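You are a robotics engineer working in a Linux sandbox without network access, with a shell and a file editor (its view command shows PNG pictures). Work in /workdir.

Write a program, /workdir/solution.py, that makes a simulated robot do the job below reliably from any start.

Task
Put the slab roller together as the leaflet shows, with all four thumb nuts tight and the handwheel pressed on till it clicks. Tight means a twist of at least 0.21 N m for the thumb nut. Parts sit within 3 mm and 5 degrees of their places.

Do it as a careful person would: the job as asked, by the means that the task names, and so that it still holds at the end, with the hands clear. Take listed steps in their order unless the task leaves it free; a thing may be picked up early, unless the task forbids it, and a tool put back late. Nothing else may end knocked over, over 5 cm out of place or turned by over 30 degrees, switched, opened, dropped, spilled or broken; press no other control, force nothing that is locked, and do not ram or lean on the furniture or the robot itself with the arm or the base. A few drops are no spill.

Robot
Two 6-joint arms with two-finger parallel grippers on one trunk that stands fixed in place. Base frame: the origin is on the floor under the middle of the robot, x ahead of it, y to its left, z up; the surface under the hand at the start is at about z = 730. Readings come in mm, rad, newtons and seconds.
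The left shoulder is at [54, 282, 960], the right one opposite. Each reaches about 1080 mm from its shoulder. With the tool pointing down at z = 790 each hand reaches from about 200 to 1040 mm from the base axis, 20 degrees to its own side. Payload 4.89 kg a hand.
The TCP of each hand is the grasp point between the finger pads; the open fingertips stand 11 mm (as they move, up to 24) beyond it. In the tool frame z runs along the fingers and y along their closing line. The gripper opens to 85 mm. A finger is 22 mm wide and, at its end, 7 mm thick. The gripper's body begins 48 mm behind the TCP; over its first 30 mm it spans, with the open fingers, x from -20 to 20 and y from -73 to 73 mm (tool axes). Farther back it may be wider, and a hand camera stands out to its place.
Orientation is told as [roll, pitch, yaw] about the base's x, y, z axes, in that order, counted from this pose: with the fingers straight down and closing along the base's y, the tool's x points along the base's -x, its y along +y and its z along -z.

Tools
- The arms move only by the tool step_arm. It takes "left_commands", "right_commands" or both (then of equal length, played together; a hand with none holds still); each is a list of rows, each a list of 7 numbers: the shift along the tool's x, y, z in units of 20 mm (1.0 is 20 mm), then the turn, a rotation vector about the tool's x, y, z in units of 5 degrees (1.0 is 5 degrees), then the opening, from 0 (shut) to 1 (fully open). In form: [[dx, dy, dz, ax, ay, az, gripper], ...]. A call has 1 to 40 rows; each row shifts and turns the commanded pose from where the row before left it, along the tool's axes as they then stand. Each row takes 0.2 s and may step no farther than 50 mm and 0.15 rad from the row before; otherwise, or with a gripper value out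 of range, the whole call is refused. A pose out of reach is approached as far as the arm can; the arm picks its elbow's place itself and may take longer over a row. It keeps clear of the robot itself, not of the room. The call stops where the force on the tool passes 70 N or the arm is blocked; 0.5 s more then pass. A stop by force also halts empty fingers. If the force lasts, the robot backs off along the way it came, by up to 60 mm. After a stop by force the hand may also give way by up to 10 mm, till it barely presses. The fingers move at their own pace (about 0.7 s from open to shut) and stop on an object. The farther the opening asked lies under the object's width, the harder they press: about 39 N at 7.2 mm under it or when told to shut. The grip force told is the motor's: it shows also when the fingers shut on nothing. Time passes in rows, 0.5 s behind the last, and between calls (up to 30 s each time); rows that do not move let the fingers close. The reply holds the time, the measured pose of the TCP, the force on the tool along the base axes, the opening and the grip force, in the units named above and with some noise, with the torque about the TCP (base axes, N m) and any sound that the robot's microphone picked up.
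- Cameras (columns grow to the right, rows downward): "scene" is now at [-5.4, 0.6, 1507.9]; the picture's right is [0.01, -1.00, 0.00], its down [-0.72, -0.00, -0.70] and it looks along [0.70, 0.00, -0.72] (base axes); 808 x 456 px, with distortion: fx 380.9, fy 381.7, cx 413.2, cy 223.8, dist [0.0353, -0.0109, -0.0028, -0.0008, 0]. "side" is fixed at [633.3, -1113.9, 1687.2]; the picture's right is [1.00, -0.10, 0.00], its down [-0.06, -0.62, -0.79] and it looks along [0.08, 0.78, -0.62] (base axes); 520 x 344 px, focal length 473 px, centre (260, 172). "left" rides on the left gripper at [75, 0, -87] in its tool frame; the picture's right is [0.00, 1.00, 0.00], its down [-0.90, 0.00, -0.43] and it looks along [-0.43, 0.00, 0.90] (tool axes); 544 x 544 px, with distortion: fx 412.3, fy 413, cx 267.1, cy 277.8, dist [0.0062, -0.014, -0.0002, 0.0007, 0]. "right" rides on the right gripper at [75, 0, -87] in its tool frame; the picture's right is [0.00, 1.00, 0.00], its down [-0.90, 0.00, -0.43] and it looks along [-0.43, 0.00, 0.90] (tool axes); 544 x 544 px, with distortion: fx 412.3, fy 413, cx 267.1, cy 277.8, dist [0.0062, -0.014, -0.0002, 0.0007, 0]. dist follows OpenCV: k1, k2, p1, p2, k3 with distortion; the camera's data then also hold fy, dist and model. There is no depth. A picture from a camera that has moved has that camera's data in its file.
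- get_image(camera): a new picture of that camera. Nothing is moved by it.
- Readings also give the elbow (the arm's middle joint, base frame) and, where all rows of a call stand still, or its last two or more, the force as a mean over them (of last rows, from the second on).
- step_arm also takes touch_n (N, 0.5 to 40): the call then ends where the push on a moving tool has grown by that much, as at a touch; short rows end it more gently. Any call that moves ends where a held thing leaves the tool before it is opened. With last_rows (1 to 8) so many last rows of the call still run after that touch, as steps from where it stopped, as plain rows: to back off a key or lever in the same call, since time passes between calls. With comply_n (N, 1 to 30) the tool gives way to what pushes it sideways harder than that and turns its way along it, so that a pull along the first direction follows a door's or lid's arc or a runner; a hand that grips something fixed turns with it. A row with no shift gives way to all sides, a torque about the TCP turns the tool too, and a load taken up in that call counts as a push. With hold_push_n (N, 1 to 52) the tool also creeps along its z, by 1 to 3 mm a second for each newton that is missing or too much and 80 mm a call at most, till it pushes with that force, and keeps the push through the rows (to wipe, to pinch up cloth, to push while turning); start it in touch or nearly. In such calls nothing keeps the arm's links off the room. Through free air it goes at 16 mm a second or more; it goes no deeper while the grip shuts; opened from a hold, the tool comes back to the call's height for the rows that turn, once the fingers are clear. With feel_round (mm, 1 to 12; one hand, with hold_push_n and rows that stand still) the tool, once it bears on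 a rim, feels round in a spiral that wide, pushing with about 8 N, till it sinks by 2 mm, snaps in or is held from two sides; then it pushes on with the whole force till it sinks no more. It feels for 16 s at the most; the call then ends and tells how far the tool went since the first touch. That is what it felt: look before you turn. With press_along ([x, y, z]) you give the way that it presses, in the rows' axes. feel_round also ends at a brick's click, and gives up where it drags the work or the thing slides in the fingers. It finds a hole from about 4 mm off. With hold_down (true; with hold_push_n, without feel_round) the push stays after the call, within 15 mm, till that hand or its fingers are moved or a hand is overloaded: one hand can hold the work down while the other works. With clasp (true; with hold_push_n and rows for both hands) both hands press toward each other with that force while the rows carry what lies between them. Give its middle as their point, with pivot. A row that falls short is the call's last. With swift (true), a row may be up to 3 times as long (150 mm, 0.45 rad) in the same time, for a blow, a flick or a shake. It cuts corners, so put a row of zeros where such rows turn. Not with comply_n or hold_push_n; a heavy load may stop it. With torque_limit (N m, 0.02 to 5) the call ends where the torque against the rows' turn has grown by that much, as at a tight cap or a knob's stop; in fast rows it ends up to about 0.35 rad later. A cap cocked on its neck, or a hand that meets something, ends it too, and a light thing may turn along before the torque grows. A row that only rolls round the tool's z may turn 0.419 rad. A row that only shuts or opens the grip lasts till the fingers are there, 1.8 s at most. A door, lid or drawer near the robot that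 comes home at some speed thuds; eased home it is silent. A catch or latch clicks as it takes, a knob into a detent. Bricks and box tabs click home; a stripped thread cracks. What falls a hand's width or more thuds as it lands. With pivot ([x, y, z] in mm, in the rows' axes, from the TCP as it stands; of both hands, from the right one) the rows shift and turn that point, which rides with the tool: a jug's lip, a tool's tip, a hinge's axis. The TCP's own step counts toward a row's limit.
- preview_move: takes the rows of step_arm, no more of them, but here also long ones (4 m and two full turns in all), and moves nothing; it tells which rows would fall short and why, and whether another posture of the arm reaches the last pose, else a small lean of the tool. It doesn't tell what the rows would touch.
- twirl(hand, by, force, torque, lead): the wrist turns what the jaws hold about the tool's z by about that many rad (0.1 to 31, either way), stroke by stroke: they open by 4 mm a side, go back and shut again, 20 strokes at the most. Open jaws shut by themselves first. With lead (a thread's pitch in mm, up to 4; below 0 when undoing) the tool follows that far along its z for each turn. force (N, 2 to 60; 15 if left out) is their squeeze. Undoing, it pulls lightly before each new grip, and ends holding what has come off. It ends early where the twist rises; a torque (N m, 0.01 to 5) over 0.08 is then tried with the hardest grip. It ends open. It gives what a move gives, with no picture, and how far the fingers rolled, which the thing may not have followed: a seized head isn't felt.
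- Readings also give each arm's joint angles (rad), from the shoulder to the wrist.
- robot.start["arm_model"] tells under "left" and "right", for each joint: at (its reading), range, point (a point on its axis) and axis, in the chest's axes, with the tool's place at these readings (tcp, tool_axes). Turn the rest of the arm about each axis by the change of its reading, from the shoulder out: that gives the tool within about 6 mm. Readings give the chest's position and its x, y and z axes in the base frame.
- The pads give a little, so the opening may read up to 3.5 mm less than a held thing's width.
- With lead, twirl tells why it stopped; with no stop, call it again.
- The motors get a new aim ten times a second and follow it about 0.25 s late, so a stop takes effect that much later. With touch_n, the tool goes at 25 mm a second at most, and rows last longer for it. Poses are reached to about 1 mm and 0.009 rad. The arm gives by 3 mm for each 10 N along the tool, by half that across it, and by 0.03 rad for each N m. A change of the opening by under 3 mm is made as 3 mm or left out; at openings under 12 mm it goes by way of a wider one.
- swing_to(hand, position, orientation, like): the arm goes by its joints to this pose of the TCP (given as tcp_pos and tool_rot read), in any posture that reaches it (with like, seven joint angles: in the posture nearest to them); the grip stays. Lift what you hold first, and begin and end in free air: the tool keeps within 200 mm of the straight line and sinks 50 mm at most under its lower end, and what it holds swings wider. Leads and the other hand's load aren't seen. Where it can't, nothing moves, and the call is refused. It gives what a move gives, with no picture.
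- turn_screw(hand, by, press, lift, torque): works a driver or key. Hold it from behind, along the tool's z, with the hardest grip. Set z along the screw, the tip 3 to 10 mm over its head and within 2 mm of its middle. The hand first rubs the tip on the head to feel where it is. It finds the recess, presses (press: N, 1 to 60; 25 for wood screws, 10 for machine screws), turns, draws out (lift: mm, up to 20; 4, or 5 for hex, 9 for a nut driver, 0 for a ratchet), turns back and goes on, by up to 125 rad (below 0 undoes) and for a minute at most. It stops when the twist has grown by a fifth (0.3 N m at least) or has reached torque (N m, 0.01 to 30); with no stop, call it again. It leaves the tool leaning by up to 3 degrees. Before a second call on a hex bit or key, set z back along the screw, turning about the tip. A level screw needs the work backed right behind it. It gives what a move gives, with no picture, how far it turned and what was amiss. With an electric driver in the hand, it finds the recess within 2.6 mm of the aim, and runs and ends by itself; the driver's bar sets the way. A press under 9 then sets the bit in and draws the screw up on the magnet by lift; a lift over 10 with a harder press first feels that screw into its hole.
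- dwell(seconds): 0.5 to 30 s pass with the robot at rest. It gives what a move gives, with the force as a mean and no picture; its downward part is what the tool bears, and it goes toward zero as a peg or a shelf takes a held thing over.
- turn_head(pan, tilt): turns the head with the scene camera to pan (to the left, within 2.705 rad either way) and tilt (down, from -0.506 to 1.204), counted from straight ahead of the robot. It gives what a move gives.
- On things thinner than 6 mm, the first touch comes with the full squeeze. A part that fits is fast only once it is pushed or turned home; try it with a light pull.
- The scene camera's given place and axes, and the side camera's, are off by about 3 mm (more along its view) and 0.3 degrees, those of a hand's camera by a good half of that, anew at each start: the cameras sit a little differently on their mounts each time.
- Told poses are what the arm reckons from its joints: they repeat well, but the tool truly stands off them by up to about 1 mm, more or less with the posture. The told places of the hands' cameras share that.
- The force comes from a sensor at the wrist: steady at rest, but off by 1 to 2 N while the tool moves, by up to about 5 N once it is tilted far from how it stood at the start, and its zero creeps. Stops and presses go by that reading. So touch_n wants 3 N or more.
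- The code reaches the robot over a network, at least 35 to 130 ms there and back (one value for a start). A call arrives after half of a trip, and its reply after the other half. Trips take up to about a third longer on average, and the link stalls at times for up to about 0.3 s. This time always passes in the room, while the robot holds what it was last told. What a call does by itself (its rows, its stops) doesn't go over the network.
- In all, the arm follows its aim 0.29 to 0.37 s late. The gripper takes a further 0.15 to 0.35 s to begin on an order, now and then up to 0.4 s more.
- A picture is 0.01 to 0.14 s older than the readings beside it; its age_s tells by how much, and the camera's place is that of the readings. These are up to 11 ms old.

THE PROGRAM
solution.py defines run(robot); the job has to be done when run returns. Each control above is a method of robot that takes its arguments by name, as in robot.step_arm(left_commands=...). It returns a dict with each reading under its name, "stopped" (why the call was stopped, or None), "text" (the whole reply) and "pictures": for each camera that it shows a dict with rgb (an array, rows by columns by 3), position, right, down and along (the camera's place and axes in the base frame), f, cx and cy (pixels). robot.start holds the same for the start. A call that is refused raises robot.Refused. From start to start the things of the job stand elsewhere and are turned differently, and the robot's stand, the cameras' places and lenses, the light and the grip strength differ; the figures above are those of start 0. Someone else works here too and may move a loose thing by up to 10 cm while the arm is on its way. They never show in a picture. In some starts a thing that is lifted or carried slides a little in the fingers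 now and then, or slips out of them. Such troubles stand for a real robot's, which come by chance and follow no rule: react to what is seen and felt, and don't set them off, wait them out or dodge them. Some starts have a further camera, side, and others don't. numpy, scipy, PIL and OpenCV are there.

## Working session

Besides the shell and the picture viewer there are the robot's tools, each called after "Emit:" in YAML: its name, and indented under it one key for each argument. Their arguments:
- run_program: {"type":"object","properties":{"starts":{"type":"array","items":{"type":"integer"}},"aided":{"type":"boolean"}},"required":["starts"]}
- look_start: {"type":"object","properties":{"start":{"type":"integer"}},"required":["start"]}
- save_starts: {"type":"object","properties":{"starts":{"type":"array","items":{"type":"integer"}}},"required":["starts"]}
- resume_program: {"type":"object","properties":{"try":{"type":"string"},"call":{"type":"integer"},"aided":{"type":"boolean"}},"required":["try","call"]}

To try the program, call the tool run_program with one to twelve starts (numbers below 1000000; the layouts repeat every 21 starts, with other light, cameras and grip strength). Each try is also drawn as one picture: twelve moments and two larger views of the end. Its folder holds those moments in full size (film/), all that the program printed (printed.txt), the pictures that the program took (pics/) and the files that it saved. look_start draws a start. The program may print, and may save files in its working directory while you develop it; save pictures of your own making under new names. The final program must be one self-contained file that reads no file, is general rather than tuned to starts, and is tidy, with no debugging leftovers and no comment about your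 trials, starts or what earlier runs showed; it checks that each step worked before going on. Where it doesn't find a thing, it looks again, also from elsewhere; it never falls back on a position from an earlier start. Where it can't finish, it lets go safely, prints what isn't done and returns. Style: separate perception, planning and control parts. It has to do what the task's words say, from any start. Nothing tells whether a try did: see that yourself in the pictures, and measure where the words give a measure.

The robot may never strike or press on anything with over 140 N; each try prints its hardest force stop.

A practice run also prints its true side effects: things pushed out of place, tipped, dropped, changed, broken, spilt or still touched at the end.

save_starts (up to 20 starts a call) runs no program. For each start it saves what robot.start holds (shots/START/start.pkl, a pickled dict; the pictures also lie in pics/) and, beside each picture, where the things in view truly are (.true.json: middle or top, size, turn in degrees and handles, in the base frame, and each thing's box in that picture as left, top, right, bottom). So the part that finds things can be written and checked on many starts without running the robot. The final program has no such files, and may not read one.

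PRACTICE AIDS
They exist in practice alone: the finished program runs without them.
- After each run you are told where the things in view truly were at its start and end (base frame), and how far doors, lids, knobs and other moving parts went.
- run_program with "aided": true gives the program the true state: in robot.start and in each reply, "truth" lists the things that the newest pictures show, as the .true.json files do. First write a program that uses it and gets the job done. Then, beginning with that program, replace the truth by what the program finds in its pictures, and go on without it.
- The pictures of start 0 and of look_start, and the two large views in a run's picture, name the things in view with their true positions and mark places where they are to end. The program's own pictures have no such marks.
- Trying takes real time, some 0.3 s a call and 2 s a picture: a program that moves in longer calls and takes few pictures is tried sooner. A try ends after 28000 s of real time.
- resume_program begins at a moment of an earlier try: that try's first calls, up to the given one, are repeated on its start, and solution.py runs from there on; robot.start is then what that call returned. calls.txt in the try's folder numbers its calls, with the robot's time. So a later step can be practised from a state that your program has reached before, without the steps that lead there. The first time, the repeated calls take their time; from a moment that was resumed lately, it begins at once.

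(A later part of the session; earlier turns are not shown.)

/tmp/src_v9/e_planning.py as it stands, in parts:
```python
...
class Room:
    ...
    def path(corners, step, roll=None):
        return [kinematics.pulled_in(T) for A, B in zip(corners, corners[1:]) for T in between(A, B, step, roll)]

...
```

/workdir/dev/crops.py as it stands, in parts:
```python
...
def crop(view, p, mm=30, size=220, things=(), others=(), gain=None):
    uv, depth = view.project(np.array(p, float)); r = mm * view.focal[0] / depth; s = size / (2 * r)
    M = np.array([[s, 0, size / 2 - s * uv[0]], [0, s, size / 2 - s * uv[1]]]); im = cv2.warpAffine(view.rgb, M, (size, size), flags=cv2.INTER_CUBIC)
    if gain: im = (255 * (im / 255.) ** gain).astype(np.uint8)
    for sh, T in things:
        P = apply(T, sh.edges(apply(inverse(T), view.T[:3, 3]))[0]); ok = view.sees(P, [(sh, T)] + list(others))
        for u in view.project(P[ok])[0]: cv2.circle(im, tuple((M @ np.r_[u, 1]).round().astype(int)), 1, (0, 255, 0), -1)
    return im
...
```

Emit:
run_program:
  starts: [210,212,214,216,218,220]

```text
start 210: the program ran to its end; ended at 1563 s after 498 calls; force stops 0; side effects: none; picture: runs/024_start210/film.png
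truly, at the start (base frame, mm): lower bearing block middle [667.0, 105.0, 758.0], turned 89.0 degrees; lower bearing block middle [783.0, 123.0, 758.0], turned -90.0 degrees; gap block middle [648.0, 176.0, 767.0], turned -90.0 degrees; gap block middle [572.0, 54.0, 767.0], turned 157.0 degrees; bearing cap middle [885.0, 353.0, 767.0], turned 9.0 degrees; bearing cap middle [783.0, 229.0, 767.0], turned -90.0 degrees; plain roller middle [609.0, -297.0, 764.0], turned 180.0 degrees; driven roller middle [684.0, -317.0, 764.0], turned 180.0 degrees; feed roller middle [614.0, 337.0, 755.0], turned 180.0 degrees; feed roller middle [676.0, 337.0, 755.0], turned 180.0 degrees; feed roller middle [738.0, 337.0, 755.0], turned 180.0 degrees; feed roller middle [800.0, 337.0, 755.0], turned 180.0 degrees; guard bar middle [750.0, -305.0, 748.0], turned -90.0 degrees; thumb nut middle [808.0, -215.0, 750.0], turned 90.0 degrees; thumb nut middle [799.0, -299.0, 750.0], turned 57.0 degrees; thumb nut middle [923.0, 19.0, 742.0], turned 70.0 degrees
truly, at the end (base frame, mm): lower bearing block middle [759.0, -129.0, 772.0], turned 91.0 degrees; lower bearing block middle [758.0, 55.0, 772.0], turned 90.0 degrees; gap block middle [759.0, 55.0, 813.0], turned -90.0 degrees; gap block middle [758.0, -129.0, 813.0], turned -90.0 degrees; bearing cap middle [758.0, 55.0, 864.0], turned -90.0 degrees; bearing cap middle [757.0, -129.0, 864.0], turned -90.0 degrees; plain roller middle [759.0, -37.0, 787.0], turned -180.0 degrees; driven roller middle [758.0, -58.0, 838.0], turned 180.0 degrees; feed roller middle [703.0, -38.0, 796.0], turned 0.0 degrees; feed roller middle [814.0, -38.0, 796.0], turned 0.0 degrees; feed roller middle [659.0, -38.0, 796.0], turned 180.0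 degrees; feed roller middle [858.0, -36.0, 796.0], turned 180.0 degrees; guard bar middle [758.0, -37.0, 885.0], turned -90.0 degrees; thumb nut middle [722.0, -129.0, 887.0], turned -15.0 degrees; thumb nut middle [794.0, -129.0, 887.0], turned 27.0 degrees; thumb nut middle [722.0, 55.0, 887.0], turned -114.0 degrees
Trying again: the lower bearing block has left the fingers
Done: the slab roller is together.

start 212: the program ran to its end; ended at 1380 s after 440 calls; force stops 0; side effects: none; picture: runs/024_start212/film.png
truly, at the start (base frame, mm): lower bearing block middle [487.0, -47.0, 758.0], turned -159.0 degrees; lower bearing block middle [666.0, 54.0, 758.0], turned -90.0 degrees; gap block middle [520.0, 115.0, 767.0], turned 85.0 degrees; gap block middle [683.0, 126.0, 767.0], turned -90.0 degrees; bearing cap middle [548.0, 179.0, 767.0], turned -90.0 degrees; bearing cap middle [683.0, 179.0, 767.0], turned -90.0 degrees; plain roller middle [509.0, -347.0, 764.0], turned 180.0 degrees; driven roller middle [584.0, -367.0, 764.0], turned 180.0 degrees; feed roller middle [514.0, 287.0, 755.0], turned 180.0 degrees; feed roller middle [576.0, 287.0, 755.0], turned 180.0 degrees; feed roller middle [638.0, 287.0, 755.0], turned 180.0 degrees; feed roller middle [700.0, 287.0, 755.0], turned 180.0 degrees; guard bar middle [650.0, -355.0, 748.0], turned -90.0 degrees; thumb nut middle [708.0, -265.0, 750.0], turned 90.0 degrees; thumb nut middle [825.0, -320.0, 740.0], turned -76.0 degrees; thumb nut middle [834.0, -95.0, 738.0], turned 109.0 degrees
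truly, at the end (base frame, mm): lower bearing block middle [658.0, -179.0, 772.0], turned -90.0 degrees; lower bearing block middle [659.0, 6.0, 772.0], turned -90.0 degrees; gap block middle [658.0, -180.0, 813.0], turned -90.0 degrees; gap block middle [659.0, 5.0, 813.0], turned -90.0 degrees; bearing cap middle [658.0, -179.0, 864.0], turned -90.0 degrees; bearing cap middle [659.0, 4.0, 864.0], turned -90.0 degrees; plain roller middle [659.0, -87.0, 787.0], turned 180.0 degrees; driven roller middle [659.0, -107.0, 838.0], turned 180.0 degrees; feed roller middle [602.0, -86.0, 796.0], turned 0.0 degrees; feed roller middle [714.0, -86.0, 796.0], turned 180.0 degrees; feed roller middle [558.0, -87.0, 796.0], turned 180.0 degrees; feed roller middle [757.0, -87.0, 796.0], turned 180.0 degrees; guard bar middle [658.0, -87.0, 885.0], turned -90.0 degrees; thumb nut middle [622.0, -179.0, 887.0], turned 84.0 degrees; thumb nut middle [694.0, 5.0, 887.0], turned -112.0 degrees; thumb nut middle [622.0, 5.0, 887.0], turned 73.0 degrees
Trying again: the fingers missed the thumb nut
Done: the slab roller is together.

start 214: the program ran to its end; ended at 1399 s after 451 calls; force stops 0; side effects: none; picture: runs/024_start214/film.png
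truly, at the start (base frame, mm): lower bearing block middle [472.0, -35.0, 758.0], turned -153.0 degrees; lower bearing block middle [683.0, 23.0, 758.0], turned -90.0 degrees; gap block middle [548.0, 76.0, 767.0], turned -90.0 degrees; gap block middle [683.0, 76.0, 767.0], turned -90.0 degrees; bearing cap middle [548.0, 129.0, 767.0], turned -90.0 degrees; bearing cap middle [683.0, 129.0, 767.0], turned -90.0 degrees; plain roller middle [509.0, -397.0, 764.0], turned 180.0 degrees; driven roller middle [584.0, -417.0, 764.0], turned 180.0 degrees; feed roller middle [514.0, 237.0, 755.0], turned 180.0 degrees; feed roller middle [576.0, 237.0, 755.0], turned 180.0 degrees; feed roller middle [638.0, 237.0, 755.0], turned 180.0 degrees; feed roller middle [700.0, 237.0, 755.0], turned 180.0 degrees; guard bar middle [650.0, -405.0, 748.0], turned -90.0 degrees; thumb nut middle [846.0, -291.0, 738.0], turned 97.0 degrees; thumb nut middle [704.0, -409.0, 750.0], turned 86.0 degrees; thumb nut middle [716.0, -354.0, 750.0], turned 87.0 degrees
truly, at the end (base frame, mm): lower bearing block middle [658.0, -229.0, 772.0], turned 90.0 degrees; lower bearing block middle [658.0, -45.0, 772.0], turned 91.0 degrees; gap block middle [658.0, -229.0, 813.0], turned -90.0 degrees; gap block middle [658.0, -45.0, 813.0], turned -90.0 degrees; bearing cap middle [657.0, -229.0, 864.0], turned -90.0 degrees; bearing cap middle [657.0, -45.0, 864.0], turned -90.0 degrees; plain roller middle [658.0, -138.0, 787.0], turned -180.0 degrees; driven roller middle [658.0, -157.0, 838.0], turned -180.0 degrees; feed roller middle [714.0, -136.0, 796.0], turned 180.0 degrees; feed roller middle [558.0, -136.0, 796.0], turned 180.0 degrees; feed roller middle [602.0, -137.0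, 796.0], turned 0.0 degrees; feed roller middle [757.0, -136.0, 796.0], turned 0.0 degrees; guard bar middle [658.0, -137.0, 885.0], turned -90.0 degrees; thumb nut middle [694.0, -45.0, 887.0], turned 97.0 degrees; thumb nut middle [622.0, -229.0, 887.0], turned -17.0 degrees; thumb nut middle [622.0, -45.0, 887.0], turned 147.0 degrees
Trying again: the fingers missed the thumb nut
Done: the slab roller is together.

start 216: the program ran to its end; ended at 1404 s after 458 calls; force stops 0; side effects: none; picture: runs/024_start216/film.png
truly, at the start (base frame, mm): lower bearing block middle [648.0, 73.0, 758.0], turned -90.0 degrees; lower bearing block middle [783.0, 73.0, 758.0], turned -90.0 degrees; gap block middle [648.0, 126.0, 767.0], turned -90.0 degrees; gap block middle [783.0, 126.0, 767.0], turned -90.0 degrees; bearing cap middle [648.0, 179.0, 767.0], turned -90.0 degrees; bearing cap middle [783.0, 179.0, 767.0], turned -90.0 degrees; plain roller middle [609.0, -347.0, 764.0], turned -180.0 degrees; driven roller middle [684.0, -367.0, 764.0], turned -180.0 degrees; feed roller middle [614.0, 287.0, 755.0], turned -180.0 degrees; feed roller middle [676.0, 287.0, 755.0], turned -180.0 degrees; feed roller middle [738.0, 287.0, 755.0], turned -180.0 degrees; feed roller middle [800.0, 287.0, 755.0], turned -180.0 degrees; guard bar middle [750.0, -355.0, 748.0], turned -90.0 degrees; thumb nut middle [934.0, -77.0, 738.0], turned -11.0 degrees; thumb nut middle [941.0, -375.0, 738.0], turned 119.0 degrees; thumb nut middle [966.0, -195.0, 738.0], turned 161.0 degrees
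truly, at the end (base frame, mm): lower bearing block middle [758.0, -179.0, 772.0], turned 90.0 degrees; lower bearing block middle [758.0, 5.0, 772.0], turned 90.0 degrees; gap block middle [758.0, -179.0, 813.0], turned -90.0 degrees; gap block middle [758.0, 6.0, 813.0], turned -90.0 degrees; bearing cap middle [758.0, -179.0, 864.0], turned 90.0 degrees; bearing cap middle [758.0, 6.0, 864.0], turned -90.0 degrees; plain roller middle [758.0, -88.0, 787.0], turned 180.0 degrees; driven roller middle [758.0, -107.0, 838.0], turned -180.0 degrees; feed roller middle [703.0, -87.0, 796.0], turned 0.0 degrees; feed roller middle [814.0, -86.0, 796.0], turned 0.0 degrees; feed roller middle [659.0, -87.0, 796.0], turned -180.0 degrees; feed roller middle [858.0, -87.0, 796.0], turned -180.0 degrees; guard bar middle [758.0, -86.0, 885.0], turned -90.0 degrees; thumb nut middle [722.0, 5.0, 887.0], turned -45.0 degrees; thumb nut middle [794.0, -179.0, 887.0], turned 100.0 degrees; thumb nut middle [794.0, 5.0, 887.0], turned 117.0 degrees
Done: the slab roller is together.

start 218: the program ran to its end; ended at 1503 s after 460 calls; force stops 0; side effects: none; picture: runs/024_start218/film.png
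truly, at the start (base frame, mm): lower bearing block middle [571.0, -22.0, 758.0], turned 21.0 degrees; lower bearing block middle [783.0, 23.0, 758.0], turned -90.0 degrees; gap block middle [648.0, 76.0, 767.0], turned -90.0 degrees; gap block middle [783.0, 76.0, 767.0], turned -90.0 degrees; bearing cap middle [613.0, 123.0, 767.0], turned -77.0 degrees; bearing cap middle [783.0, 129.0, 767.0], turned -90.0 degrees; plain roller middle [609.0, -397.0, 764.0], turned -180.0 degrees; driven roller middle [684.0, -417.0, 764.0], turned -180.0 degrees; feed roller middle [614.0, 237.0, 755.0], turned -180.0 degrees; feed roller middle [676.0, 237.0, 755.0], turned -180.0 degrees; feed roller middle [738.0, 237.0, 755.0], turned -180.0 degrees; feed roller middle [800.0, 237.0, 755.0], turned -180.0 degrees; guard bar middle [750.0, -405.0, 748.0], turned -90.0 degrees; thumb nut middle [959.0, -320.0, 738.0], turned -86.0 degrees; thumb nut middle [865.0, -421.0, 750.0], turned 67.0 degrees; thumb nut middle [955.0, -267.0, 738.0], turned 86.0 degrees
truly, at the end (base frame, mm): lower bearing block middle [759.0, -229.0, 772.0], turned -90.0 degrees; lower bearing block middle [758.0, -44.0, 772.0], turned -90.0 degrees; gap block middle [758.0, -228.0, 813.0], turned 90.0 degrees; gap block middle [758.0, -45.0, 813.0], turned -90.0 degrees; bearing cap middle [758.0, -228.0, 864.0], turned -90.0 degrees; bearing cap middle [758.0, -44.0, 864.0], turned -90.0 degrees; plain roller middle [758.0, -136.0, 787.0], turned -180.0 degrees; driven roller middle [758.0, -156.0, 838.0], turned 0.0 degrees; feed roller middle [703.0, -136.0, 796.0], turned 0.0 degrees; feed roller middle [814.0, -137.0, 796.0], turned 180.0 degrees; feed roller middle [858.0, -136.0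, 796.0], turned -180.0 degrees; feed roller middle [658.0, -137.0, 796.0], turned -180.0 degrees; guard bar middle [758.0, -136.0, 885.0], turned -90.0 degrees; thumb nut middle [722.0, -44.0, 887.0], turned -90.0 degrees; thumb nut middle [794.0, -228.0, 887.0], turned 65.0 degrees; thumb nut middle [794.0, -44.0, 887.0], turned 48.0 degrees
Trying again: the lower bearing block has shifted too far in the fingers
Trying again: the fingers missed the lower bearing block
Done: the slab roller is together.

start 220: the program ran to its end; ended at 1520 s after 471 calls; force stops 0; side effects: none; picture: runs/024_start220/film.png
truly, at the start (base frame, mm): lower bearing block middle [474.0, 36.0, 758.0], turned -34.0 degrees; lower bearing block middle [683.0, 73.0, 758.0], turned -90.0 degrees; gap block middle [469.0, -86.0, 767.0], turned -27.0 degrees; gap block middle [613.0, 141.0, 767.0], turned -88.0 degrees; bearing cap middle [548.0, 179.0, 767.0], turned -90.0 degrees; bearing cap middle [760.0, 256.0, 767.0], turned -159.0 degrees; plain roller middle [509.0, -347.0, 764.0], turned -180.0 degrees; driven roller middle [584.0, -367.0, 764.0], turned -180.0 degrees; feed roller middle [514.0, 287.0, 755.0], turned -180.0 degrees; feed roller middle [576.0, 287.0, 755.0], turned -180.0 degrees; feed roller middle [638.0, 287.0, 755.0], turned -180.0 degrees; feed roller middle [700.0, 287.0, 755.0], turned -180.0 degrees; guard bar middle [650.0, -355.0, 748.0], turned -90.0 degrees; thumb nut middle [823.0, 6.0, 742.0], turned 74.0 degrees; thumb nut middle [717.0, -381.0, 750.0], turned 75.0 degrees; thumb nut middle [810.0, -234.0, 750.0], turned -32.0 degrees
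truly, at the end (base frame, mm): lower bearing block middle [659.0, -179.0, 772.0], turned 90.0 degrees; lower bearing block middle [659.0, 6.0, 772.0], turned 90.0 degrees; gap block middle [659.0, -179.0, 813.0], turned -90.0 degrees; gap block middle [658.0, 6.0, 813.0], turned -90.0 degrees; bearing cap middle [658.0, -178.0, 864.0], turned -90.0 degrees; bearing cap middle [659.0, 6.0, 864.0], turned -90.0 degrees; plain roller middle [659.0, -86.0, 787.0], turned -180.0 degrees; driven roller middle [658.0, -106.0, 838.0], turned 0.0 degrees; feed roller middle [603.0, -86.0, 796.0], turned 0.0 degrees; feed roller middle [714.0, -86.0, 796.0], turned 180.0 degrees; feed roller middle [559.0, -87.0, 796.0], turned -180.0 degrees; feed roller middle [758.0, -86.0, 796.0], turned -180.0 degrees; guard bar middle [658.0, -86.0, 885.0], turned -90.0 degrees; thumb nut middle [622.0, 5.0, 887.0], turned -165.0 degrees; thumb nut middle [622.0, -179.0, 887.0], turned -14.0 degrees; thumb nut middle [694.0, -178.0, 887.0], turned -73.0 degrees
Trying again: the thumb nut cannot be taken that way
Done: the slab roller is together.
```

```bash
cd /workdir; cp solution.py /tmp/final_v9.py; cp solution.py dev/final_v9.py; ls runs/024_start210 runs/024_start210/film | head -40; head -20 runs/024_start210/calls.txt | cut -c1-200; grep -n -i "twirl" runs/024_start210/calls.txt | cut -c1-260
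```

```text
runs/024_start210:
calls.txt
film
film.png
pics
printed.txt
solution.py

runs/024_start210/film:
00_0s.png
01_22s.png
02_110s.png
03_144s.png
04_192s.png
05_276s.png
06_342s.png
07_554s.png
08_752s.png
09_1002s.png
10_1417s.png
11_1563s.png
1 2.5 s step_arm
2 5.2 s step_arm
3 5.3 s get_image
4 8.4 s step_arm
5 8.5 s get_image
6 11.4 s step_arm
7 11.5 s get_image
8 15.7 s step_arm
9 15.7 s get_image
10 22.1 s step_arm
11 24.5 s step_arm
12 24.5 s get_image
13 27.5 s step_arm
14 27.6 s get_image
15 31.7 s step_arm
16 31.8 s get_image
17 52.8 s step_arm
18 52.9 s get_image
19 55.3 s step_arm
20 55.4 s get_image
214:214 489.6 s twirl
216:216 554.1 s twirl
219:219 591.8 s twirl
245:245 688.0 s twirl
247:247 752.3 s twirl
250:250 790.3 s twirl
292:292 935.4 s twirl
295:295 1001.8 s twirl
297:297 1039.2 s twirl
356:356 1209.5 s twirl
359:359 1275.8 s twirl
362:362 1323.4 s twirl
```

View /workdir/runs/024_start210/film.png

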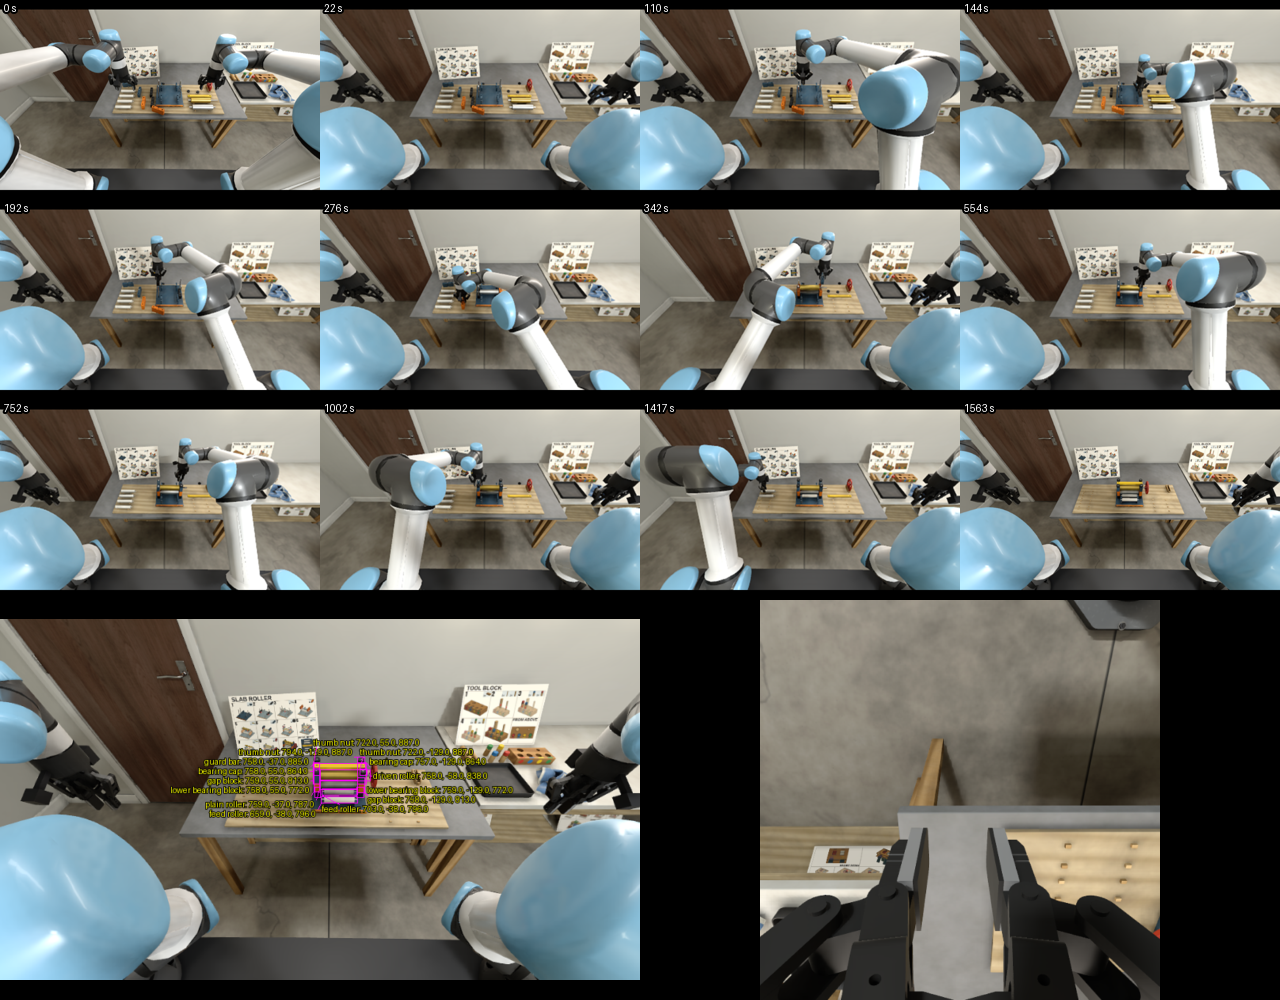

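```bash
cd /workdir; cat > dev/ends.py <<'E'
import sys, glob, os
from PIL import Image, ImageDraw
run = sys.argv[1]
dirs = sorted(glob.glob(f"runs/{run}_start*"))
W = 400
rows = []
for d in dirs:
    pics = sorted(p for p in glob.glob(d + "/pics/*.png"))
    hand = [p for p in pics if "scene" not in p and "side" not in p]
    last = Image.open(sorted(glob.glob(d + "/film/*.png"))[-1]).convert("RGB")
    sel = [Image.open(p).convert("RGB").resize((W, W)) for p in (hand[-5], hand[-1])]
    w, h = last.size
    sel.append(last.crop((int(w*.5-w*.17), int(h*.46-w*.17), int(w*.5+w*.17), int(h*.46+w*.17))).resize((W, W), Image.LANCZOS))
    row = Image.new("RGB", (3*W, W))
    for i, s in enumerate(sel): row.paste(s, (i*W, 0))
    ImageDraw.Draw(row).text((5, 5), os.path.basename(d), fill=(255, 255, 0))
    rows.append(row)
for k in range(0, len(rows), 3):
    im = Image.new("RGB", (3*W, W*len(rows[k:k+3])))
    for i, r in enumerate(rows[k:k+3]): im.paste(r, (0, i*W))
    im.save(f"/tmp/ends{k//3}.png")
E
python dev/ends.py 024; ls runs/024_start210/pics | tail -12; for d in runs/024*; do echo $d $(grep -c twirl $d/calls.txt); done
```

```text
503_right.json
503_right.png
506_right.json
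506_right.png
514_right.json
514_right.png
523_right.json
523_right.png
538_right.json
538_right.png
545_right.json
545_right.png
runs/024_start210 12
runs/024_start212 12
runs/024_start214 12
runs/024_start216 12
runs/024_start218 12
runs/024_start220 12
```

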